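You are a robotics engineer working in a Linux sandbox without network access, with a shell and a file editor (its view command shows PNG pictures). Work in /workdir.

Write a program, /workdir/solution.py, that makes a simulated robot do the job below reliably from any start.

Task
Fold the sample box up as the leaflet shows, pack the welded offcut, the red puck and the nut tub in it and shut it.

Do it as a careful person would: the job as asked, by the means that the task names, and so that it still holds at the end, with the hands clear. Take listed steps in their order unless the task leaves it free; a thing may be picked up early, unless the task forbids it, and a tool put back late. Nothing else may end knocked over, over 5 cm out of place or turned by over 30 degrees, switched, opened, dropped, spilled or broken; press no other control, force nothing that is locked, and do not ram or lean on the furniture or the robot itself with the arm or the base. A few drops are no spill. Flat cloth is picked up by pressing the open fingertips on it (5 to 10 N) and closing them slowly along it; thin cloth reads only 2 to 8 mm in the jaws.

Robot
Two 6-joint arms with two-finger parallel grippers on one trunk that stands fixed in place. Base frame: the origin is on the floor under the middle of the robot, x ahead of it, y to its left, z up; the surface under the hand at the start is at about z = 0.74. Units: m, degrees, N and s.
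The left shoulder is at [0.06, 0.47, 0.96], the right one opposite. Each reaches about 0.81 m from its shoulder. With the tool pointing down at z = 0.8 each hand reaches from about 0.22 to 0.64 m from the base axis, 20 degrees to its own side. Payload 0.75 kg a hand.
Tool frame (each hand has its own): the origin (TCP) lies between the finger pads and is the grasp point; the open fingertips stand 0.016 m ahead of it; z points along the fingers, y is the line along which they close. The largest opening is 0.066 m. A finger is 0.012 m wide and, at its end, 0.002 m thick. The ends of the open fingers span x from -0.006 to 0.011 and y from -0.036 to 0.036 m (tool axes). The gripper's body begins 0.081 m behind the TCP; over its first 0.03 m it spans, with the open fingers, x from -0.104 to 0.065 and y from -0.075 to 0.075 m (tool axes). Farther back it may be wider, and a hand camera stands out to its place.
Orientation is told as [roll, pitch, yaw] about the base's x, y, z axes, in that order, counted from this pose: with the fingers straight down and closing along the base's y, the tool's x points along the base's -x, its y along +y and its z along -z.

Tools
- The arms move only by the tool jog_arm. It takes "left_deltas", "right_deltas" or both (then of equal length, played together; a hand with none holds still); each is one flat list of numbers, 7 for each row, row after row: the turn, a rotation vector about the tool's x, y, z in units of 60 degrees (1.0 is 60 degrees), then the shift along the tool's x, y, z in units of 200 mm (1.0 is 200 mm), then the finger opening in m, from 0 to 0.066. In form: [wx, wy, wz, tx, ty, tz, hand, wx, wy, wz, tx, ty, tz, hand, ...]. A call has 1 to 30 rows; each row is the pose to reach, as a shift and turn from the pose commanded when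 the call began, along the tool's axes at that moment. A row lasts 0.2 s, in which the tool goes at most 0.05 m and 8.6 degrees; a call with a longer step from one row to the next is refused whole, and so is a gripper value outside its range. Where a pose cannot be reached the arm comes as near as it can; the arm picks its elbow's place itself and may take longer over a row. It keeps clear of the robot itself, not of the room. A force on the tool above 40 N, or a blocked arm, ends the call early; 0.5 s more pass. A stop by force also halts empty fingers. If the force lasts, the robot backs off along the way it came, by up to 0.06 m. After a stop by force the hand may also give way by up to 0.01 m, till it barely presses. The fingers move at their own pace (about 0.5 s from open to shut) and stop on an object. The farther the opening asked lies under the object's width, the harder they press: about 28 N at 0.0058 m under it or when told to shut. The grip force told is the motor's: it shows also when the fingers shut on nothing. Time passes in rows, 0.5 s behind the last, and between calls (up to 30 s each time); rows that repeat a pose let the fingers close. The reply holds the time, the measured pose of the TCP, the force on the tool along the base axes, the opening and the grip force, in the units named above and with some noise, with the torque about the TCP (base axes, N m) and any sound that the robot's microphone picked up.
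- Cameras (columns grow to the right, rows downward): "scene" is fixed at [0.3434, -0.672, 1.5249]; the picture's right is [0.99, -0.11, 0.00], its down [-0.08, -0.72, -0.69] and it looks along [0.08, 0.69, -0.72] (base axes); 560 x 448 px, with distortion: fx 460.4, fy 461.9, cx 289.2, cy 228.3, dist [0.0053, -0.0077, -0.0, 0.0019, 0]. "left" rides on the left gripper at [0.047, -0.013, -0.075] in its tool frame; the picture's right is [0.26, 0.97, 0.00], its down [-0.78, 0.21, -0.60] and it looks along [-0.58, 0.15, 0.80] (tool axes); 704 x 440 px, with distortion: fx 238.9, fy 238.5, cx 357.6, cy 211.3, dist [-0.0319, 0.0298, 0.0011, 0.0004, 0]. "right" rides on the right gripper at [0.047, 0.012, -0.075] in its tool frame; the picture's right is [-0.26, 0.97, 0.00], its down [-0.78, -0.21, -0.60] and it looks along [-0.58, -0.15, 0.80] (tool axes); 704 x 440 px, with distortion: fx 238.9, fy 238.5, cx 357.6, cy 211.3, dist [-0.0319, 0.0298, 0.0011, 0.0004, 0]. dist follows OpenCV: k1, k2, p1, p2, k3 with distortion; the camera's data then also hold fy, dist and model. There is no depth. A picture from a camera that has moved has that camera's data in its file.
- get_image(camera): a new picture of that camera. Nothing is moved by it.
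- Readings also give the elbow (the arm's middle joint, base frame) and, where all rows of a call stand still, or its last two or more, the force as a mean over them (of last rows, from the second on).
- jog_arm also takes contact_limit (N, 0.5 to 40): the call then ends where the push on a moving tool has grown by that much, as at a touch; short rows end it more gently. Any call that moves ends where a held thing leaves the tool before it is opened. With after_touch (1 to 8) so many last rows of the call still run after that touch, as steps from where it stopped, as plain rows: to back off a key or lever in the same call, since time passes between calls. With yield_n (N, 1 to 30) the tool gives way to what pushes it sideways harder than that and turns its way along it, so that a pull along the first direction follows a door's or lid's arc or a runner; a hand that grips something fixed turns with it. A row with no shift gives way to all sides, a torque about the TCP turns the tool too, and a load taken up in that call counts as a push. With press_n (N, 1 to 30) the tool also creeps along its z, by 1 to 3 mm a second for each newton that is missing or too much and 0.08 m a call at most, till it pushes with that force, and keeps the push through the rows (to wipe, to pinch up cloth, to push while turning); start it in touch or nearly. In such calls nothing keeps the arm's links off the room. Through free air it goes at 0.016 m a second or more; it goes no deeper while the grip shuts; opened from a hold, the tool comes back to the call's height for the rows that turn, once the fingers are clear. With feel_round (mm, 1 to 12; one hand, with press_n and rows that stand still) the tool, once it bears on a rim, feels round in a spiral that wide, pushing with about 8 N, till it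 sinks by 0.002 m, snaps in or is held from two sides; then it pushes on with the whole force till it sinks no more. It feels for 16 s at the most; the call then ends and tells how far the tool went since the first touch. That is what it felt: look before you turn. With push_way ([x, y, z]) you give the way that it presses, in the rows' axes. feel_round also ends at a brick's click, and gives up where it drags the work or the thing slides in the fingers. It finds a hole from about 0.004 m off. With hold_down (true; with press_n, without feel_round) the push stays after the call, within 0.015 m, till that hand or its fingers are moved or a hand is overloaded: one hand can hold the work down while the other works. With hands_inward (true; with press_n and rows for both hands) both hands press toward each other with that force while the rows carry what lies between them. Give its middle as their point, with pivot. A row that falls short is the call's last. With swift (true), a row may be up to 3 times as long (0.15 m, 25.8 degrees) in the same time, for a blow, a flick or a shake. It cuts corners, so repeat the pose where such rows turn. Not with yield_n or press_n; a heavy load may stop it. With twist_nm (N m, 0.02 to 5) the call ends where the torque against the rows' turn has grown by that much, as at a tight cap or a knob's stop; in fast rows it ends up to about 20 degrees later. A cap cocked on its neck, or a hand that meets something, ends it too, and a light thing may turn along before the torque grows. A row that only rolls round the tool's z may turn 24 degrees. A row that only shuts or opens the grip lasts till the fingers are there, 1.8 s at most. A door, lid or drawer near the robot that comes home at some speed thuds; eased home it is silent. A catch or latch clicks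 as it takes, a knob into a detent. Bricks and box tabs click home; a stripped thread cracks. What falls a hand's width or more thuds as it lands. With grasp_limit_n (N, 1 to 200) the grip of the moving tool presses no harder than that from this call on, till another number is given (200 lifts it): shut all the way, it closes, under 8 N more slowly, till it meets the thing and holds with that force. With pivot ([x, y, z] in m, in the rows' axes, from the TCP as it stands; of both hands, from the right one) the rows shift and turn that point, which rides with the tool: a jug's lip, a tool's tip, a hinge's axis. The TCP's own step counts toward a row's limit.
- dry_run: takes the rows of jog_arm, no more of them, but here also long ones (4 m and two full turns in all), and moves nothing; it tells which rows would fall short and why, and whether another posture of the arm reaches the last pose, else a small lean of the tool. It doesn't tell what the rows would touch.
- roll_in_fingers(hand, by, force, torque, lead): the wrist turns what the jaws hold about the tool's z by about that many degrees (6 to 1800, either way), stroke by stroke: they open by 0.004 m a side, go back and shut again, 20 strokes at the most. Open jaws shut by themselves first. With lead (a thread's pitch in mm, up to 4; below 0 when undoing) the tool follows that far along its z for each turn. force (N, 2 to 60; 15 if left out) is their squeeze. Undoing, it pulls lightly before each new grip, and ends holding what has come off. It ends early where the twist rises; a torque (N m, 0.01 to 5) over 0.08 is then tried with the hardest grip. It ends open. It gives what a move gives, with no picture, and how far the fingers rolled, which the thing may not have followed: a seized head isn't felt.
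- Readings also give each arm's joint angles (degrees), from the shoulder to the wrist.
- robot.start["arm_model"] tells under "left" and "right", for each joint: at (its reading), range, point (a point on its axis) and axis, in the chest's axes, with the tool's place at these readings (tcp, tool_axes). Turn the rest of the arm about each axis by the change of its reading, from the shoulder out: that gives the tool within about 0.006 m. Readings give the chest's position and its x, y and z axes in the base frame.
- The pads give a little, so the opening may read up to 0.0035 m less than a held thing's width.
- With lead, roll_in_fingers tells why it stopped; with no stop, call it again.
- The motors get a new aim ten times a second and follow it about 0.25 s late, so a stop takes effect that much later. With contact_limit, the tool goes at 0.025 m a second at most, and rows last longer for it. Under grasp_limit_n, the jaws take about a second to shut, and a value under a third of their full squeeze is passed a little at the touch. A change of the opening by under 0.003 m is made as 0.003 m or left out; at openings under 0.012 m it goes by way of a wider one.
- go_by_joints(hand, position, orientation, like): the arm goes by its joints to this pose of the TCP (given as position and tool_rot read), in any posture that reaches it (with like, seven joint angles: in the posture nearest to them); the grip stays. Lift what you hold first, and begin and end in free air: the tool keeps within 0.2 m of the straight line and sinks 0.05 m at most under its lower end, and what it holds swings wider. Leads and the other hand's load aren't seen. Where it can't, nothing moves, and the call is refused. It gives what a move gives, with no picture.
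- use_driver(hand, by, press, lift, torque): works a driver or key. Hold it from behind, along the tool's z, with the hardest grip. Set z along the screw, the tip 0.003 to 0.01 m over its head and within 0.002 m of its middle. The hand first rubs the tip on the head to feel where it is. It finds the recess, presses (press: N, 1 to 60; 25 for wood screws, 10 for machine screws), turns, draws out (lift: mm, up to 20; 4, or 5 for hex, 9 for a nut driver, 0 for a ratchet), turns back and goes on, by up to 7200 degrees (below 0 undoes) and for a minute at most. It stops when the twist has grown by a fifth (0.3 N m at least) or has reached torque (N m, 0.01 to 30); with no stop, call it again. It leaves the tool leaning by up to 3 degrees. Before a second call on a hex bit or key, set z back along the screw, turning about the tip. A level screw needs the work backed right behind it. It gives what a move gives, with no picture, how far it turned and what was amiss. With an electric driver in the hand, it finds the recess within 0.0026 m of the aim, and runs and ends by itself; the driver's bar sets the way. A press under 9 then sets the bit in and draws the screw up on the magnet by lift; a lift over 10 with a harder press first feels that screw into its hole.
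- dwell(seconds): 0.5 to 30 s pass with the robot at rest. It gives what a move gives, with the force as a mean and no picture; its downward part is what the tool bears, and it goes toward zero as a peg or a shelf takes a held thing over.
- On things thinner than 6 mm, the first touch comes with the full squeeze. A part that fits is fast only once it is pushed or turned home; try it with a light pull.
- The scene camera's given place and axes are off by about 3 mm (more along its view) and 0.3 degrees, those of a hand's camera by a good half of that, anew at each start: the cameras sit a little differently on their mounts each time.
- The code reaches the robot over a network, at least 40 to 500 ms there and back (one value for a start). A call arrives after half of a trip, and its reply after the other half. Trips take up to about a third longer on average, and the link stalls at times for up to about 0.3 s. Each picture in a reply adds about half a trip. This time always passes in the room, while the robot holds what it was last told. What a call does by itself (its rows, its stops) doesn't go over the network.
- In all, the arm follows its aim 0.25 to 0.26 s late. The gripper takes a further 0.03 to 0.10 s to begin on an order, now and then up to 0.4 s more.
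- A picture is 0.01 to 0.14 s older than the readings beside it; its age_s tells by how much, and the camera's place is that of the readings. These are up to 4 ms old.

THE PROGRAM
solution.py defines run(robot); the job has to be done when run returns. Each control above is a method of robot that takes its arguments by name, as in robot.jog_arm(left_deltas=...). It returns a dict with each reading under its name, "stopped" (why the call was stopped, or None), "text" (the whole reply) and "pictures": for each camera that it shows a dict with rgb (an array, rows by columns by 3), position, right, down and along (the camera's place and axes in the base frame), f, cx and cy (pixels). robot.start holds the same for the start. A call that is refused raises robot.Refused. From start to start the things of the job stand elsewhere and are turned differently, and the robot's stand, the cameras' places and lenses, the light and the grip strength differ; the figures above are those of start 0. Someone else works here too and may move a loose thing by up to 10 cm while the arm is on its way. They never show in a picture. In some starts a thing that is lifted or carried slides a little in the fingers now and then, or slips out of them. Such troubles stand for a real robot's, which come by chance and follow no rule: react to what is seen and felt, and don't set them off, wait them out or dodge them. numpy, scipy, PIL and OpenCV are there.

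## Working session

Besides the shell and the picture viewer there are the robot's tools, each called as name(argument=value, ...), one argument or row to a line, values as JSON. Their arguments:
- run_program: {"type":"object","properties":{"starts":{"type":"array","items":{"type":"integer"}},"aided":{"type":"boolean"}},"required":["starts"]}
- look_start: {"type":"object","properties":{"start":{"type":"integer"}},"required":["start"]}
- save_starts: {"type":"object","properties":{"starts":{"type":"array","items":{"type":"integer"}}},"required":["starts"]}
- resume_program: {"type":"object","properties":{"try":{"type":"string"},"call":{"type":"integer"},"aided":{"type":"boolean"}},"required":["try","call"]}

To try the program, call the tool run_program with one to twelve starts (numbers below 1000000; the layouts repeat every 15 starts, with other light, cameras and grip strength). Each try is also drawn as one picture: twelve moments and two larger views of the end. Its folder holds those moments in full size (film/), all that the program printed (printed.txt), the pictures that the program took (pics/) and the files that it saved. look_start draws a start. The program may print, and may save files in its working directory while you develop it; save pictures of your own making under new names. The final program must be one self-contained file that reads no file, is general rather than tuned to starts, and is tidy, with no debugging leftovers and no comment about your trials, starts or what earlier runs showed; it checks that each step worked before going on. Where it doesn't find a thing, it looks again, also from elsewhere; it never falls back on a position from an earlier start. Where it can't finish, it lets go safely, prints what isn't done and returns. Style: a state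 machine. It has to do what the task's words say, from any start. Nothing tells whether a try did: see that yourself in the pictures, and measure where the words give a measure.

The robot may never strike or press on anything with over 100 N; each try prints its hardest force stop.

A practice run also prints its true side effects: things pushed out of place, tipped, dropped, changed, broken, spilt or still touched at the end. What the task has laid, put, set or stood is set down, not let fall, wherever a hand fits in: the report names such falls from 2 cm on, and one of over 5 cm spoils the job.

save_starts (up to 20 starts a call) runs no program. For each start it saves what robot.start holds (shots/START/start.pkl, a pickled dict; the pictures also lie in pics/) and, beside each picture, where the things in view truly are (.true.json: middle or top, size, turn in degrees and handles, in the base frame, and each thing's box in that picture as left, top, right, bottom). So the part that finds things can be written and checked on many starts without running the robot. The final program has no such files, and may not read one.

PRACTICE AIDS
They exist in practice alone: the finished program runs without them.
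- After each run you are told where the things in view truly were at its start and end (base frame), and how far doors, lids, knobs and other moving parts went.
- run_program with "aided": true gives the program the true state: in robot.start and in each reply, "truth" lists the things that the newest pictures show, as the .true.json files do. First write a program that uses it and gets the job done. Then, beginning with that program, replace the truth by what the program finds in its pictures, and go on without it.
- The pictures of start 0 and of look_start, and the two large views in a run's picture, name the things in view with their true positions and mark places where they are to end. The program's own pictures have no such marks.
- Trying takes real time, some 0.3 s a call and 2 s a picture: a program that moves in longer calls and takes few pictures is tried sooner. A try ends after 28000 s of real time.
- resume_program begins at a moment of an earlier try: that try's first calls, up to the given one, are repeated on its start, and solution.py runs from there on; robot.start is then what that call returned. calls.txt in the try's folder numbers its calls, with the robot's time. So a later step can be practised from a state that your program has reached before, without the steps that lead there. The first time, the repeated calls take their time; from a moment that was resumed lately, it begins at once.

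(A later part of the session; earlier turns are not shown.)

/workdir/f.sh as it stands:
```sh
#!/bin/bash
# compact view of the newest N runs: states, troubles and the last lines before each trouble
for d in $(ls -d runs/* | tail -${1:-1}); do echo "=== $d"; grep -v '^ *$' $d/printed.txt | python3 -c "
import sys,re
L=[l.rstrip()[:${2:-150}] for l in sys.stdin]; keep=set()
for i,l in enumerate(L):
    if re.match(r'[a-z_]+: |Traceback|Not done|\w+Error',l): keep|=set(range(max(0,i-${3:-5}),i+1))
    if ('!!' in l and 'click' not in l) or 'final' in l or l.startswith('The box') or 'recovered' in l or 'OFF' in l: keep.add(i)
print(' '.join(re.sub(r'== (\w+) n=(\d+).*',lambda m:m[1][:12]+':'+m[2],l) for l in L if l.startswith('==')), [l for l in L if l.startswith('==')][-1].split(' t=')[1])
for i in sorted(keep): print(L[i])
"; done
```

```bash
cd /workdir; ./f.sh 12 150 4
```

```text
=== runs/081_start60
survey:0 clear_table:8 recover:14 clear_table:25 raise_handle:42 raise_sides:85 fold_front_e:267 roll_front_w:316 fold_back_ea:408 fold_lid_fla:456 raise_back_w:560 pack:608 shut:662 check:687 1570 cpu=105
== clear_table n=8 t=11 cpu=12
  > move the red puck room 43: 66.0 r 0 [408 -226 740 0] [480 -300 740 0]
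   item 10 puck 2.0 [2 -2 0]
   item 14 puck -2.5 [158 -54 0]
clear_table: the red puck is not where it was
[25] recovered:
   !! 61 stopped in row 2 (left hand): the held thing left the tool; the commanded pose is now the measured one
[370] mid: OFF[1 -1 0]
[384] mid: inner=9(15) OFF[1 -2 0]
   !! 397 stopped in row 2 (left hand): the force on the tool passed its limit at 40 N (the readings are from after the stop); the commanded pose is n
[697] final: flap=82 BE+=90(96)
The box is folded, packed and shut.
=== runs/081_start61
survey:0 clear_table:8 raise_handle:41 raise_sides:73 fold_front_e:239 roll_front_w:296 fold_back_ea:380 fold_lid_fla:438 raise_back_w:543 pack:595 shut:655 check:680 1276 cpu=87
   !! 50 stopped in row 4 (left hand): the held thing left the tool; the commanded pose is now the measured one
[347] mid: OFF[2 0 0]
[361] mid: top=98(93) inner=10(16) OFF[2 0 0]
[690] final: lid=96(90) BE+=90(96) BE-=89(79)
The box is folded, packed and shut.
=== runs/081_start62
survey:0 clear_table:8 raise_handle:25 raise_sides:56 fold_front_e:228 roll_front_w:285 fold_back_ea:371 fold_lid_fla:428 raise_back_w:520 pack:568 recover:609 pack:620 shut:657 check:682 1328 cpu=103
   !! 34 stopped in row 5 (left hand): the held thing left the tool; the commanded pose is now the measured one
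[338] mid: OFF[2 -1 0]
[352] mid: inner=10(15) FE+=97(89) OFF[1 -1 -1]
   item 605 puck 2.2 [2 -1 0]
   items fcut in[49 -7 180] e[-1 -2] puck in[-7 22 0] e[2 -1]  tub [314 296 0] e[1 -1]
  > pack the nut tub room 12: 66.0 l 10 [314 296 740 382] [451 44 743 382]
   item 609  tub -4.0 [107 61 0]
pack: the nut tub is not where it was
[620] recovered:
[692] final: BE+=89
The box is folded, packed and shut.
=== runs/081_start63
survey:0 clear_table:8 raise_handle:8 raise_sides:44 fold_front_e:237 roll_front_w:284 fold_back_ea:369 fold_lid_fla:407 raise_back_w:497 pack:545 shut:596 check:620 1336 cpu=84
   !! 18 stopped in row 4 (left hand): the held thing left the tool; the commanded pose is now the measured one
   !! 187 stopped in row 4 (right hand): the held thing left the tool; the commanded pose is now the measured one
[335] mid: OFF[3 -4 0]
[349] mid: OFF[2 -2 1]
   !! 352 stopped in row 1 (right hand): the held thing left the tool; the commanded pose is now the measured one
[630] final:
The box is folded, packed and shut.
=== runs/081_start64
survey:0 clear_table:8 raise_handle:8 raise_sides:43 fold_front_e:236 roll_front_w:286 fold_back_ea:370 fold_lid_fla:451 raise_back_w:544 pack:594 shut:649 check:676 1388 cpu=94
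   !! 16 stopped in row 20 (left hand): the held thing left the tool; the commanded pose is now the measured one
[341] mid: OFF[0 -1 0]
[355] mid: FE+=99(89) FE-=99(89) OFF[1 -3 -1]
[686] final: back=86 lid=97(91) flap=81(87) BE+=89(100)
The box is folded, packed and shut.
=== runs/081_start65
survey:0 clear_table:8 raise_handle:25 raise_sides:61 fold_front_e:231 roll_front_w:278 fold_back_ea:366 fold_lid_fla:422 raise_back_w:514 pack:565 shut:618 check:645 shut:655 recover:658 shut:669 recover:669 shut:678 recover:678 shut:687 give_up:687 1321 cpu=160
[333] mid: OFF[2 -4 0]
[347] mid: OFF[2 -3 0]
   !! 641 stopped in row 4 (left hand): the force on the tool passed its limit at 40 N (the readings are from after the stop); the commanded pose is n
[655] final: back=43(104) lid=46(72) flap=53(90) box[385 20 741 -27]
== shut n=655 t=1225 cpu=93
  > move the box room 4: l side -1 [-84 35 6][0 0 -10]
   look 657 0.16 0.79
   !! 658 stopped in row 4 (left hand): the force on the tool passed its limit at 40 N (the readings are from after the stop); the commanded pose is n
shut: stopped in row 4 (left hand): the force on the tool passed its limit at 40 N (the readings are from after the stop); the commanded pose is now t
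== recover n=658 t=1240 cpu=93
   items fcut in[41 2 -277] e[4 6] puck in[-44 -9 -332] e[3 -4]  tub in[-3 25 -332] e[4 -3]
[669] recovered: back=52 flap=29(101) box[393 12 741 -28]
== shut n=669 t=1255 cpu=117
shut: no room to move the box
== recover n=669 t=1255 cpu=118
   items fcut in[43 5 -282] e[6 7] puck in[-44 -9 -332] e[2 -4]  tub in[-2 24 -332] e[4 -4]
[678] recovered: flap=29(109)
== shut n=678 t=1290 cpu=139
shut: no room to move the box
== recover n=678 t=1290 cpu=140
   items fcut in[42 1 -272] e[3 4] puck in[-44 -10 -332] e[2 -5]  tub in[-2 23 -332] e[3 -5]
[687] recovered: flap=29(109) BE-=92(98)
== shut n=687 t=1321 cpu=159
shut: no room to move the box
== give_up n=687 t=1321 cpu=160
Not done: shut, and what follows it.
=== runs/081_start66
survey:0 clear_table:8 raise_handle:8 raise_sides:43 fold_front_e:216 roll_front_w:271 fold_back_ea:359 fold_lid_fla:459 raise_back_w:555 pack:611 shut:674 recover:699 shut:712 check:712 shut:721 recover:721 shut:730 check:756 shut:766 check:790 1691 cpu=162
[326] mid: OFF[3 0 0]
[340] mid: front=76(87) OFF[1 -3 -1]
   !! 697 stopped in row 4 (left hand): the force on the tool passed its limit at 40 N (the readings are from after the stop); the commanded pose is n
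[698] flap (-48, 83): box[407 -26 741 -23] |l e[13 13 21] o0 |r e[6 -1 1] o0
       back=79.8 lid=72.4 flap=80.6 [14 5 71] [6 -52 43]
[699] flap in: back=90 lid=75 flap=41 |l e[5 2 7] o0 |r e[0 5 10] o0
shut: the flap has not gone in
[712] recovered: back=52(89) lid=44(87) flap=42(80) W+=88(80) BE-=90(83) OFF[2 1 180]
== shut n=712 t=1491 cpu=131
== check n=712 t=1491 cpu=131
[721] final: back=52(88) lid=44(85) flap=42(80) W+=88(80) BE-=90(83) OFF[2 0 180]
== shut n=721 t=1536 cpu=135
shut: no room to move the box
[730] recovered: flap=42(75) BE-=90(82)
[766] final: lid=95(86) BE+=90(95)
[800] final: top=87(82) lid=97(91) flap=80(87) BE+=90(95)
The box is folded, packed and shut.
=== runs/081_start67
survey:0 clear_table:8 raise_handle:27 raise_sides:74 fold_front_e:249 roll_front_w:311 fold_back_ea:401 fold_lid_fla:448 raise_back_w:545 pack:595 recover:614 pack:625 shut:666 check:693 1244 cpu=101
   !! 36 stopped in row 21 (right hand): the held thing left the tool; the commanded pose is now the measured one
[368] mid: OFF[3 1 0]
[382] mid: FE+=101(89) FE-=103(89) OFF[4 -1 -1]
[603] grasped: back=40 |r e[0 1 -1] o40
   item 606 fcut 1.8 [4 1 -3] slip[0 0 -3]
[613] set down: |r e[0 -2 3] o49
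   item 614 fcut 1.2 [0 -1 0]
pack: the welded offcut is not where it was
[625] recovered:
[703] final:
The box is folded, packed and shut.
=== runs/081_start68
survey:0 clear_table:8 raise_handle:24 raise_sides:57 fold_front_e:261 roll_front_w:317 fold_back_ea:404 fold_lid_fla:480 raise_back_w:581 pack:628 shut:681 check:705 1264 cpu=97
   !! 32 stopped in row 4 (right hand): the held thing left the tool; the commanded pose is now the measured one
   !! 207 stopped in row 2 (left hand): the held thing left the tool; the commanded pose is now the measured one
[370] mid: OFF[1 2 0]
[384] mid: inner=9(15) OFF[0 2 1]
   !! 388 stopped in row 1 (left hand): the held thing left the tool; the commanded pose is now the measured one
[715] final: lid=96(88) BE+=89(97)
The box is folded, packed and shut.
=== runs/081_start69
survey:0 clear_table:8 raise_handle:27 raise_sides:61 fold_front_e:244 roll_front_w:292 fold_back_ea:374 fold_lid_fla:432 raise_back_w:527 pack:580 shut:641 check:667 1187 cpu=88
   !! 37 stopped in row 4 (left hand): the held thing left the tool; the commanded pose is now the measured one
   !! 190 stopped in row 2 (left hand): the held thing left the tool; the commanded pose is now the measured one
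[344] mid: OFF[3 1 0]
[358] mid: front=81(91) top=82(91) inner=19(13) OFF[5 0 0]
   !! 360 stopped in row 1 (left hand): the held thing left the tool; the commanded pose is now the measured one
[677] final: flap=83
The box is folded, packed and shut.
=== runs/081_start70
survey:0 clear_table:8 raise_handle:22 raise_sides:69 fold_front_e:278 roll_front_w:337 fold_back_ea:423 fold_lid_fla:471 raise_back_w:569 pack:618 shut:679 check:704 1247 cpu=91
   !! 53 stopped in row 21 (left hand): the force on the tool passed its limit at 40 N (the readings are from after the stop); the commanded pose is n
   !! 210 stopped in row 4 (left hand): the held thing left the tool; the commanded pose is now the measured one
   !! 221 stopped in row 5 (left hand): the held thing left the tool; the commanded pose is now the measured one
[390] mid: OFF[1 0 -1]
[404] mid: OFF[1 0 0]
[714] final:
The box is folded, packed and shut.
=== runs/081_start71
survey:0 clear_table:8 raise_handle:24 raise_sides:60 fold_front_e:226 roll_front_w:282 fold_back_ea:364 fold_lid_fla:420 raise_back_w:532 pack:580 shut:635 check:658 1199 cpu=90
   !! 33 stopped in row 20 (right hand): the held thing left the tool; the commanded pose is now the measured one
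[335] mid: OFF[-1 -2 0]
[349] mid: OFF[1 -3 -1]
[668] final: lid=96(86)
The box is folded, packed and shut.
```

```bash
cd /workdir; ls dev; wc -l dev/*.py
```

```text
__pycache__
aid.py
ba.py
ba2.py
ba_views.pkl
bot.py
build.py
cam.py
core.py
core_v3.py
dry.py
fing.py
fing2.py
flat.py
head.py
job.py
kin.py
lg.py
lg2.py
lib.py
lid.py
m1.py
m2.py
m3.py
m4.py
m5.py
m6.py
mock.py
mont.py
q1.py
q2.py
q3.py
q4.py
q5.py
q6.py
q7.py
roll.py
sight.py
steps.py
steps_old.py
steps_v2.py
steps_v3.py
t1.py
t2.py
t3.py
t4.py
tq.py
true_start_pose.npy
ts.py
why.py
   113 dev/aid.py
    23 dev/ba.py
    55 dev/ba2.py
    95 dev/bot.py
    16 dev/build.py
    26 dev/cam.py
   866 dev/core.py
   841 dev/core_v3.py
    16 dev/dry.py
    52 dev/fing.py
    18 dev/fing2.py
    40 dev/flat.py
    11 dev/head.py
   262 dev/job.py
    26 dev/kin.py
    13 dev/lg.py
    12 dev/lg2.py
    71 dev/lib.py
   241 dev/lid.py
    27 dev/m1.py
    34 dev/m2.py
     8 dev/m3.py
    11 dev/m4.py
    10 dev/m5.py
    12 dev/m6.py
    56 dev/mock.py
    10 dev/mont.py
    16 dev/q1.py
    10 dev/q2.py
    17 dev/q3.py
    25 dev/q4.py
    17 dev/q5.py
     9 dev/q6.py
    16 dev/q7.py
    31 dev/roll.py
   273 dev/sight.py
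   670 dev/steps.py
   236 dev/steps_old.py
   485 dev/steps_v2.py
   651 dev/steps_v3.py
     9 dev/t1.py
    11 dev/t2.py
    22 dev/t3.py
    16 dev/t4.py
    13 dev/tq.py
    29 dev/ts.py
    15 dev/why.py
  5536 total
```

```bash
cd /workdir/dev; cat lid.py; cat job.py
```

```text
from steps import *

# ---------------------------------------------------------------- the lid

LID_TORQUE = 140.0   # N mm that keep the lid's crease bending
LID_GRIP = 68.0      # how far from its crease the lid is pushed down


class Closer(Folder):
    """One hand pushes the lid over from behind; the other holds the box by the double wall, and then guides the flap in."""

    def lid_stations(self):
        back, lid = self.angle('back'), self.angle('lid')
        return [(back, lid, 30)] + [(back + (90 - back) * k, lid + max(15 - lid, 0) * k, 0) for k in np.linspace(0, 1, 6)]

    def raising_path(self, R, x, stations):
        """Closed fingers push the lid's end with their side while it leans out, and then its face with their tip."""
        behind = self.belief.axes[:, 1]
        side = unit(behind - R[:, 2] * (behind @ R[:, 2]))
        aims = []
        for back, lid, gap in stations:
            axes, shift = place_panels({'back': back, 'lid': lid}, self.belief.origin, self.belief.axes)['lid']
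            if axes[:, 2] @ R[:, 2] < 0.4:
                aims.append(Aim.tip(axes @ vec(x, 204, 0) + shift + R[:, 2] * 16 + side * 10 + behind * gap, R, 0))
            else:
                aims.append(touch(axes @ vec(x, 190, -gap) + shift, R, 0, normal=-axes[:, 2]))
        return aims

    def on_lid(self, R, x, lid, grip=LID_GRIP, more=0.0):
        """Closed fingers bend the lid to an angle, pushing a little more downward than square to it."""
        axes, shift = place_panels({'back': 90, 'lid': lid}, self.belief.origin, self.belief.axes)['lid']
        tilt = max(90 - lid - 18, 0)
        way = self.belief.axes @ vec(0, -sin(tilt), -cos(tilt))
        push = way * LID_TORQUE / grip / (way @ axes[:, 2]) - Z * more
        return touch(axes @ vec(x, 96 + grip, 0) + shift, R, 0, push=push, normal=-axes[:, 2])

    def guide(self, R, x, y, z, force=0.0):
        """Closed fingers with their inner side at y and their end at z, pushing toward the back."""
        point, behind = self.belief.to_world(vec(x, y, z)), self.belief.axes[:, 1]
        aim = touch(point, R, 0, normal=-behind, push=behind * force)
        return aim.but(Z * (touch(point, R, 0).p - aim.p)[2])

    def anchor(self, R, x):
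        return touch(self.belief.to_world(vec(x, -55, 40)), R, 0, push=self.belief.axes @ vec(0, 1.5, -17))

    def plan_lid(self):
        behind, stations, obstacles = self.belief.axes[:, 1], self.lid_stations(), self.box_points()
        for hand, x in itertools.product(HANDS, (0, -25, 25)):
            guides = ranked((self.room(other(hand), [self.anchor(G, x), self.guide(G, x, -90, 56), self.guide(G, x, -45, 43)]), 0.3 * abs(lean), G)
                            for lean in range(-20, 21, 10) for flip in (1, -1) for G in [tool_axes(-behind, lean, 24, flip)])
            for lean, roll, flip in itertools.product(range(-30, 31, 10), (32, 38), (1, -1)) if guides else ():
                R = tool_axes(behind, lean, roll, flip)
                path, closing = self.raising_path(R, x, stations[::2]), [self.on_lid(R, x, lid) for lid in (45, 64, 82)]
                push = min(self.room(hand, path[:1], obstacles), self.room(hand, path + closing)), 0.2 * abs(lean) + 0.1 * abs(x)
                for room, cost, G in guides[:3] if push[0] > 0 else ():
                    gap = min(gap_between_arms({hand: aim, other(hand): self.guide(G, x, -45, 43)}) for aim in closing[1:])
                    yield paired(push, (min(room, 2 * gap), cost), (hand, x, R, G))

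    def push_back_up(self, hand, x, R, G):
        """Hold the box, and push the lid until the back wall stands upright. Returns the way that the pushing hand took."""
        self.park(hand)
        self.press(other(hand), self.anchor(G, x))
        self.travel({hand: within_reach(hand, self.raising_path(R, x, self.lid_stations())[0].but(Z * 35))})
        self.look(hand)
        path = self.raising_path(R, x, self.lid_stations())
        self.reach({hand: path[0]}, within=3)
        self.move({hand: path[1:]}, step=10, stay=1)
        self.report('back up', HANDS)  # dev
        return path

    def raise_back(self, plan):
        hand = plan[0]
        path = self.push_back_up(*plan)
        self.move({hand: [*path[:2:-1], within_reach(hand, path[3].but(Z * 45 + self.belief.axes[:, 1] * 20))]}, step=15, free=True)
        self.let_up(other(hand), 50)
        self.belief.loosen(3, 2)
        self.belief.doubt(5, ['lid'])
        self.absorb([self.view(other(hand)), self.view(hand)], 'back', range(20, 60, 8))
        self.report('back rests', None, True)  # dev

    def shut_lid(self, hand, x, R, G):
        belief, guide = self.belief, other(hand)
        rest = max(self.angle('lid'), 15)
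        self.push_back_up(hand, x, R, G)
        self.move({hand: [self.on_lid(R, x, rest, 85)] + [self.on_lid(R, x, lid) for lid in np.linspace(rest + 5, 46, 4)]}, step=8)
        self.report('lid over', HANDS)  # dev
        self.let_up(guide)
        off = [self.aim(guide).but(belief.axes @ way) for way in (vec(0, -15, 4), vec(0, -35, 10))]
        self.move({guide: off + [self.guide(G, x, -92, 56)]}, step=15, free=True)
        self.move({hand: [self.on_lid(R, x, lid) for lid in (55, 65)]}, step=6, stay=1)
        belief.expect('back', 90, 1.5)
        belief.loosen(3, 1.5)
        self.absorb([self.view(guide)], 'lid', (50, 58, 66))
        self.report('lid low', HANDS, True)  # dev
        self.reach({guide: self.guide(G, x, -74, 55)}, step=8)
        for y, z, force, lid in ((-60, 51, 1.3, 65), (-47, 49, 2.6, 65), (-46, 41.5, 2.6, 68), (-47, 41.5, 2.6, 76), (-48, 41.5, 2.0, 83)):
            self.move({guide: [self.guide(G, x, y, z, force)], hand: [self.on_lid(R, x, lid, more=force * (lid - 55) / 10)]}, step=4, stay=1)
            self.report(f'flap {y, lid}', HANDS)  # dev
            self.show('back', 'lid', 'flap')  # dev
        self.move({guide: [self.guide(G, x, -62, 47), self.guide(G, x, -92, 60)]}, free=True)
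        self.report('flap in', HANDS)  # dev
        if self.actual(hand).p[2] > self.on_lid(R, x, 78).p[2]:
            raise Trouble('the flap has not gone in')
        self.move({hand: [self.on_lid(R, x, 91, more=4), self.on_lid(R, x, 91, more=12)]}, step=4, stay=2)
        self.report('home', hand)  # dev
        self.let_up(hand, 70)
        belief.expect('back', 87, 2)
        belief.expect('lid', 92, 3)
        belief.expect('flap', 87, 1)


# ---------------------------------------------------------------- picking things up and setting them down

GRASP = 12.0      # the squeeze with which a thing is held
GRASP_HEIGHT = 8.0


def heading(angle):
    return vec(cos(angle), sin(angle), 0)


def grasp(pose, lean, opening):
    """The aim that holds an item at a pose, with the fingers closing across its length."""
    return Aim.tip(pose[:3] + Z * GRASP_HEIGHT, tool_axes(heading(pose[3] + 90), lean), opening)


def route_poses(start, goal, vias, height):
    """Poses of a carried thing, from over one pose by way of some points to over another."""
    corners = np.array([start[:2], *vias, goal[:2]])
    gone = np.r_[0, np.cumsum(np.linalg.norm(np.diff(corners, axis=0), axis=1) + 1e-6)]
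    turn = wrap(goal[3] - start[3])
    marks = np.union1d(gone, np.linspace(0, gone[-1], int(max(gone[-1] / 35, abs(turn) / 12)) + 2))
    return [vec(np.interp(mark, gone, corners[:, 0]), np.interp(mark, gone, corners[:, 1]), TABLE + height, start[3] + turn * mark / gone[-1])
            for mark in marks]


class Packer(Closer):
    """Carries the things to pack, upright and low."""

    def plan_transfer(self, item, goal, turns):
        """The ways to take an item to a pose, at which the fingers close across it at one of some turns to that pose."""
        start, obstacles = self.whereabouts(item), self.box_points()
        if item.seat is not None:
            obstacles = obstacles[gaps(obstacles, item.spheres(start)) > -10]
        gape = OPEN if item.seat is None else item.width + 14
        takes = np.arange(0, 360, 30) + goal[3] if item.round else start[3] + vec(0, 180)
        for hand, lean in itertools.product(HANDS, (0, -10, 10, -20, 20, -30, 30)):
            def room_at(pose, opening):
                aim = grasp(pose, lean, opening)
                return self.room(hand, [aim, aim.but(Z * 55)], obstacles), inverse(hand, aim.p, aim.R)[5], pose
            picks = [pick for pick in (room_at(vec(*start[:3], angle), gape) for angle in takes) if pick[0] > 0]
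            puts = [put for put in (room_at(goal + vec(0, 0, 0, turn), item.width + 10) for turn in turns) if put[0] > 0] if picks else []
            for pick, put in itertools.product(picks, puts):
                if abs(pick[1] - put[1]) < 170:
                    cost = 0.3 * abs(lean) + 0.04 * abs(pick[1] - put[1]) + 0.2 * abs(wrap(2 * (put[2][3] - goal[3])))
                    yield min(pick[0], put[0]), cost, (gape, hand, lean, pick[2], put[2])

    def find_route(self, item, hand, lean, start, goal):
        """The lowest way over the table on which the item and the hand pass everything, or None."""
        card = self.card_points()
        packed = [thing.spheres(self.in_box(thing.seat)) for thing in self.items if thing.seat is not None and thing is not item]
        obstacles = np.concatenate([card, *packed, self.surroundings])
        detours = [[]] + [[self.belief.to_world(vec(x * side, y, 0))[:2] for x, y in points] for side in (1, -1)
                          for points in ([(125, 70)], [(135, 190), (125, 50)], [(135, 270), (135, 100)])]
        for height, vias in itertools.product((14, 36, 50, 70, 100, 135, 170), detours):
            poses = route_poses(start, goal, vias, height)
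            if all(self.table.margin(pose) > 5 for pose in poses[1:-1]) \
                    and gap_between(np.concatenate([item.spheres(pose) for pose in poses]), obstacles) > 7 \
                    and self.room(hand, (grasp(pose, lean, item.width) for pose in poses), obstacles) > 0:
                return poses
        return None

    def with_routes(self, item, options):
        """The best few of some ways to take an item somewhere for which there is a route."""
        return list(itertools.islice((option for option in ranked(options)[:24] if self.find_route(item, *option[2][1:])), 3))

    def sight(self, item, hand, pose):
        """Where a hand's camera shows an item that should be near a pose."""
        view = self.view(hand)
        found, sure = item.fit(view, pose)
        self.saw_item(view, item, found, sure)  # dev
        if sure < 1.3:
            raise Trouble(f'the {item.name} is not where it was')
        self.note(item, found)
        return vec(*found[:3], pose[3] + (0 if item.round else wrap(2 * (found[3] - pose[3])) / 2))

    def pick_up(self, item, hand, lean, gape, pose):
        self.park(other(hand))
        self.travel({hand: within_reach(hand, grasp(pose, lean, gape).but(Z * 70))})
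        pose = self.sight(item, hand, pose)
        self.reach({hand: grasp(pose, lean, gape).but(Z * 28)}, within=2.5)
        pose = self.sight(item, hand, pose)
        self.reach({hand: grasp(pose, lean, gape)}, within=2, step=12)
        self.move({hand: [grasp(pose, lean, item.width - 8)]}, stay=6, grasp_limit_n=GRASP)
        self.report('grasped', hand)  # dev
        if abs(self.arms[hand].opening - item.width + 1) > 5:
            raise Trouble(f'the fingers did not close on the {item.name}')
        return pose

    def slippage(self, item, hand, lean, pose):
        """How far an item that should be held at a pose has shifted in the fingers."""
        if self.arms[hand].opening < item.width - 6:
            raise Trouble(f'the {item.name} has slipped out')
        view = self.view(hand)
        held = pose + np.r_[self.actual(hand).p - grasp(pose, lean, 0).p, 0]
        steps = 3 * np.array([np.r_[heading(pose[3]), 0], np.r_[Z, 0]])
        found, quality = match(view, evidence(view, item.colour), item.solids, [held], steps)
        self.saw_item(view, item, found, quality / item.sure, held)  # dev
        return (found - held)[:3].clip(-10, 10) * (quality > item.sure)

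    def transfer(self, item, plan):
        """Take an item to where a plan has it go; the place moves along with the box, if a look corrects that."""
        gape, hand, lean, start, goal = plan
        route = self.find_route(item, hand, lean, start, goal)
        start = self.pick_up(item, hand, lean, gape, start)
        route[0] = vec(*start[:2], route[0][2], start[3])
        shut, before = item.width - 8, self.belief.copy()
        try:
            item.pose = item.seat = None
            self.move({hand: [grasp(pose, lean, shut) for pose in route]}, step=18, turn=5, stay=1, free=True)
            if np.linalg.norm(before.to_box(goal[:3])) < 100:
                self.look(hand)
                goal = vec(*self.belief.to_world(before.to_box(goal[:3])), goal[3] + self.belief.x[5] - before.x[5])
            aim = grasp(goal, lean, shut).but(-self.slippage(item, hand, lean, route[-1]))
            self.reach({hand: aim.but(Z * min(route[-1][2] - goal[2], 30))}, within=2, step=12)
            self.reach({hand: aim.but(Z * 5)}, step=8)
            self.move({hand: [aim.but(push=-Z * 3)]}, step=3, stay=1)
        finally:
            self.set_down(item, hand)
        self.report('set down', hand)  # dev
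        self.belief.loosen(1, 1)
        self.sight(item, hand, goal)

    def set_down(self, item, hand):
        """Lower a held item until it stands, let go, and draw the fingers up."""
        height = self.actual(hand).fingertip()[2] - GRASP_HEIGHT - TABLE
        if height > 12 and self.arms[hand].opening > item.width - 6:
            with contextlib.suppress(Trouble):
                self.move({hand: [self.aim(hand).but(-Z * height)]}, step=8, contact_limit=8)
        self.move({hand: [self.aim(hand).but(opening=item.width + 9, push=NO_PUSH)]}, stay=2, grasp_limit_n=200)
        self.let_up(hand, 55)
from lid import *

# ---------------------------------------------------------------- the job

# Where each step has the box lie (x, y, heading) when its lid points to the left; else they are mirrored.
HOMES = {'far side': (405, -45, 28), 'near side': (416, -29, -13), 'far ear': (400, 0, 12), 'front': (410, -20, -15),
         'roll': (415, 12, 8), 'back ears': (410, 0, 0), 'flap': (405, -40, 25), 'back': (410, -25, -8), 'lid': (410, -20, -22)}
# Where the offcut goes in the box, and the two places for the round things.
OFFCUT_SEAT, ROUND_SEATS = (-43, -8), ((6, 23), (46, -7))
# Hands' places (x, y to their own side, z) and backward pitches from which the table is looked over.
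LOOKOUTS = (((290, 170, 1090), (5, -18)), ((320, 300, 1060), (5, -18)), ((340, 115, 1010), (0, -22)))
MOST_SETBACKS = 6


class Job(Packer):
    """The state machine. Each state does what is still missing of its part and returns the next state."""

    def __init__(self, robot):
        super().__init__(robot)
        self.near = self.far = 0       # the sides of the box toward the robot and away from it
        self.creased = set()           # the creases that have been broken
        self.interrupted = None        # the state to go back to after a recovery

    def run(self):
        state = 'survey'
        while state:
            self.enter(state)  # dev
            try:
                following = getattr(self, state)()
                self.setbacks *= state == 'recover'
            except Trouble as trouble:
                print(f'{state}: {trouble}')
                self.setbacks += 1
                if state != 'recover':
                    self.interrupted = state
                following = 'recover' if self.setbacks <= MOST_SETBACKS else 'give_up'
            state = following

    def home(self, step):
        x, y, angle = HOMES[step]
        return vec(x, y, angle) if self.near < 0 else vec(x, -y, 180 - angle)

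    # ---- looking round

    def overview(self, place, pitches):
        views = []
        for pitch in pitches:
            self.travel({hand: Aim(vec(*place) * [1, np.sign(SHOULDER[hand][1]), 1], rot(Y * pitch) @ FINGERS_DOWN, OPEN) for hand in HANDS})
            views += [self.view(hand) for hand in HANDS]
        self.park(*HANDS)
        return [self.view('scene')] + views

    def find_everything(self):
        """Look the table over, from more places if need be, until the box and all items are found."""
        views, box_found, missing = [], False, self.items
        for place, pitches in LOOKOUTS:
            views += self.overview(place, pitches)
            box_found = box_found or self.find_box(views[-5:])
            if box_found:
                self.table = self.table or Table(views)
                missing = self.find_items(views, missing)
                if not missing:
                    break
        if not box_found:
            raise Trouble('the box is not to be seen')
        self.take_stock()
        self.report_items()  # dev
        return views, missing

    def survey(self):
        self.find_everything()
        self.near = -1 if cos(self.belief.x[5]) > 0 else 1
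        self.far = -self.near
        self.report('survey', None, True)  # dev
        return 'clear_table'

    def recover(self):
        self.withdraw()
        if self.table:
            self.belief.doubt(5)
            self.find_creases(self.find_everything()[0][:5])
            self.report('recovered', None, True)  # dev
        return self.interrupted

    def give_up(self):
        with contextlib.suppress(Trouble):
            self.withdraw()
        print(f'Not done: {self.interrupted.replace("_", " ")}, and what follows it.')

    # ---- making room

    def work_area(self):
        """Points of the card at all places where the blank is going to lie."""
        points = []
        for place in [*self.slide_path(self.home('far side')), *map(self.home, HOMES)]:
            with self.imagining(place):
                points.append(self.card_points()[::2])
        return np.concatenate(points)

    def move_aside(self, item, area):
        """Set an item down on the nearest spot that is well out of the way and within easy reach."""
        self.take_stock(but=item)
        start = self.whereabouts(item)
        spots = [spot for spot in block(range(300, 620, 20), range(-460, 461, 20), [TABLE])
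                 if min(stretch(hand, spot, FINGERS_DOWN) for hand in HANDS) < 560 and np.linalg.norm(spot - start[:3]) > 40]
        for spot in sorted(spots, key=lambda spot: np.linalg.norm(spot - start[:3])):
            goal = vec(*spot, start[3])
            if self.table.is_free(spot, 45) and gap_between(item.spheres(goal), area) > 28 and gap_between(item.spheres(goal), self.surroundings) > 35:
                options = self.with_routes(item, self.plan_transfer(item, goal, range(0, 360, 45)))
                if options and options[0][0] > 6:
                    self.transfer(item, self.choose(options, f'move the {item.name}'))
                    break
        self.take_stock()

    def clear_table(self):
        area = self.work_area()
        for item in self.items:
            if item.pose is not None and gap_between(item.spheres(item.pose), area) < 10:
                self.move_aside(item, area)
        return 'raise_handle'

    # ---- folding

    def raise_handle(self):
        """Fold an ear up, by which the flat blank can be moved."""
        if not self.handles():
            ears = [(end, side) for side in (self.near, self.far) for end in ('front ear', 'back ear')]
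            options = [(room, cost + 40 * rank, ear) for rank, ear in enumerate(ears) for room, cost, _ in self.plan_straddle(ear)]
            self.straddle(self.choose(options, 'fold an ear'), 140, 60, None)
        return 'raise_sides'

    def crease(self, name, angle, home):
        if name not in self.creased and self.angle(name) < 20:
            self.bend(name, angle + 3 * min(self.setbacks, 3), home)
        self.creased.add(name)

    def fold_up(self, name, goal, enough, home):
        """Fold a broken crease until it stays; if it does not come up, it will be broken again."""
        if self.angle(name) < enough:
            self.creased.discard(name)
            self.straddle(name, goal, enough, home)
            self.creased.add(name)

    def raise_sides(self):
        for side, home in ((self.far, self.home('far side')), (self.near, self.home('near side'))):
            wall = 'side', side
            if self.angle(wall) >= 64:
                continue
            if not any(wall not in chain(handle) for handle in self.handles()):
                self.straddle(('front ear', -side), 140, 60, home)
            self.crease(wall, 51, home)
            self.crease(('wing', side), 53, home)
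            for ear in (('front ear', side), ('back ear', side)):
                if self.angle(ear) > 25:
                    self.fold_up(wall, 90, 38, home)
                    self.turn_ear(ear, -45, home)
            self.fold_up(wall, 150, 67, home)
        return 'fold_front_ears'

    def fold_ear(self, ear, end, enough, home):
        for _ in range(3):
            if self.angle(ear) >= enough:
                return
            self.turn_ear(ear, end, home)
        if self.angle(ear) < enough:
            raise Trouble(f'the {kind(ear)} does not stay in')

    def fold_front_ears(self):
        self.fold_ear(('front ear', self.near), 150, 62, self.home('near side'))
        self.fold_ear(('front ear', self.far), 150, 62, self.home('far ear'))
        self.clicks = 0
        return 'roll_front_wall'

    def roll_front_wall(self):
        if self.clicks < 2:
            self.crease('front', 52, self.home('front'))
            self.roll_front(self.near, self.home('roll'))
        return 'fold_back_ears'

    def fold_back_ears(self):
        for side in (self.near, self.far):
            self.fold_ear(('back ear', side), 180, 72, self.home('back ears'))
        return 'fold_lid_flaps'

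    def fold_lid_flaps(self):
        for name, goal, enough, home in ((('wing', self.near), 176, 86, 'back ears'), (('wing', self.far), 176, 86, 'flap'), ('flap', 96, 48, 'flap')):
            self.crease(name, 45 if name == 'flap' else 53, self.home(home))
            self.fold_up(name, goal, enough, self.home(home))
        return 'raise_back_wall'

    def raise_back_wall(self):
        if self.angle('back') < 14:
            self.bend('back', 60, self.home('back'))
        if self.angle('back') < 33:
            self.raise_back(self.prepare(self.plan_lid, self.home('lid'), 'raise the back wall'))
        return 'pack'

    # ---- packing and shutting

    def seatings(self):
        """The ways to arrange the items in the box that leave those in it where they are."""
        for mirror, order in itertools.product((1, -1), (1, -1)):
            seats = [vec(x * mirror, y, CARD, 0) for x, y in (OFFCUT_SEAT, *ROUND_SEATS[::order])]
            yield sum(np.linalg.norm((item.seat - seat)[:2]) for item, seat in zip(self.items, seats) if item.seat is not None), seats

    def is_packed(self, item):
        if item.seat is None:
            return False
        points = posed(np.concatenate(item.solids), item.seat)
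        return abs(points[:, 0]).max() < 76 and -41 < points[:, 1].min() and points[:, 1].max() < 51

    def plan_seat_item(self, item, seat):
        self.take_stock(but=item)
        return ranked(self.plan_transfer(item, self.in_box(seat), (0, 180, 15, -15, 165, 195) if item.round else (0, 180)))

    def plan_packing(self):
        """The arrangements of the items; one that needs an item to be set down on the way has next to no room."""
        least = min(misfit for misfit, _ in self.seatings())
        for misfit, seats in self.seatings():
            if misfit <= least + 1:
                bests = [(self.plan_seat_item(item, seat) or [(1, 50)])[0] for item, seat in zip(self.items, seats)
                         if not self.is_packed(item) and self.whereabouts(item) is not None]
                self.take_stock()
                yield min((best[0] for best in bests), default=30), sum(best[1] for best in bests) / 3, seats

    def pack_item(self, item, seat):
        if not self.with_routes(item, self.plan_seat_item(item, seat)):
            self.move_aside(item, self.card_points())
        self.transfer(item, self.choose(self.with_routes(item, self.plan_seat_item(item, seat)), f'pack the {item.name}'))
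        self.take_stock()
        self.report_items()  # dev
        if not self.is_packed(item):
            raise Trouble(f'the {item.name} does not lie well')

    def pack(self):
        if not all(map(self.is_packed, self.items)):
            seats = self.prepare(self.plan_packing, self.home('lid'), 'pack the box')
            for item, seat in zip(self.items, seats):
                if self.whereabouts(item) is None:
                    raise Trouble(f'the {item.name} is not to be seen')
                if not self.is_packed(item):
                    self.pack_item(item, seat)
        return 'shut'

    def shut(self):
        if self.angle('lid') < 86:
            self.shut_lid(*self.prepare(self.plan_lid, self.home('lid'), 'shut the lid'))
        return 'check'

    def check(self):
        self.park(*HANDS)
        self.call('dwell', seconds=3)
        self.belief.loosen(3, 2)
        self.absorb(self.overview(*LOOKOUTS[0]), 'lid', (35, 50, 65, 78, 92))
        self.report('final', None, True)  # dev
        if self.angle('lid') < 86:
            return 'shut'
        print('The box is folded, packed and shut.')


def run(robot):
    Job(robot).run()
```

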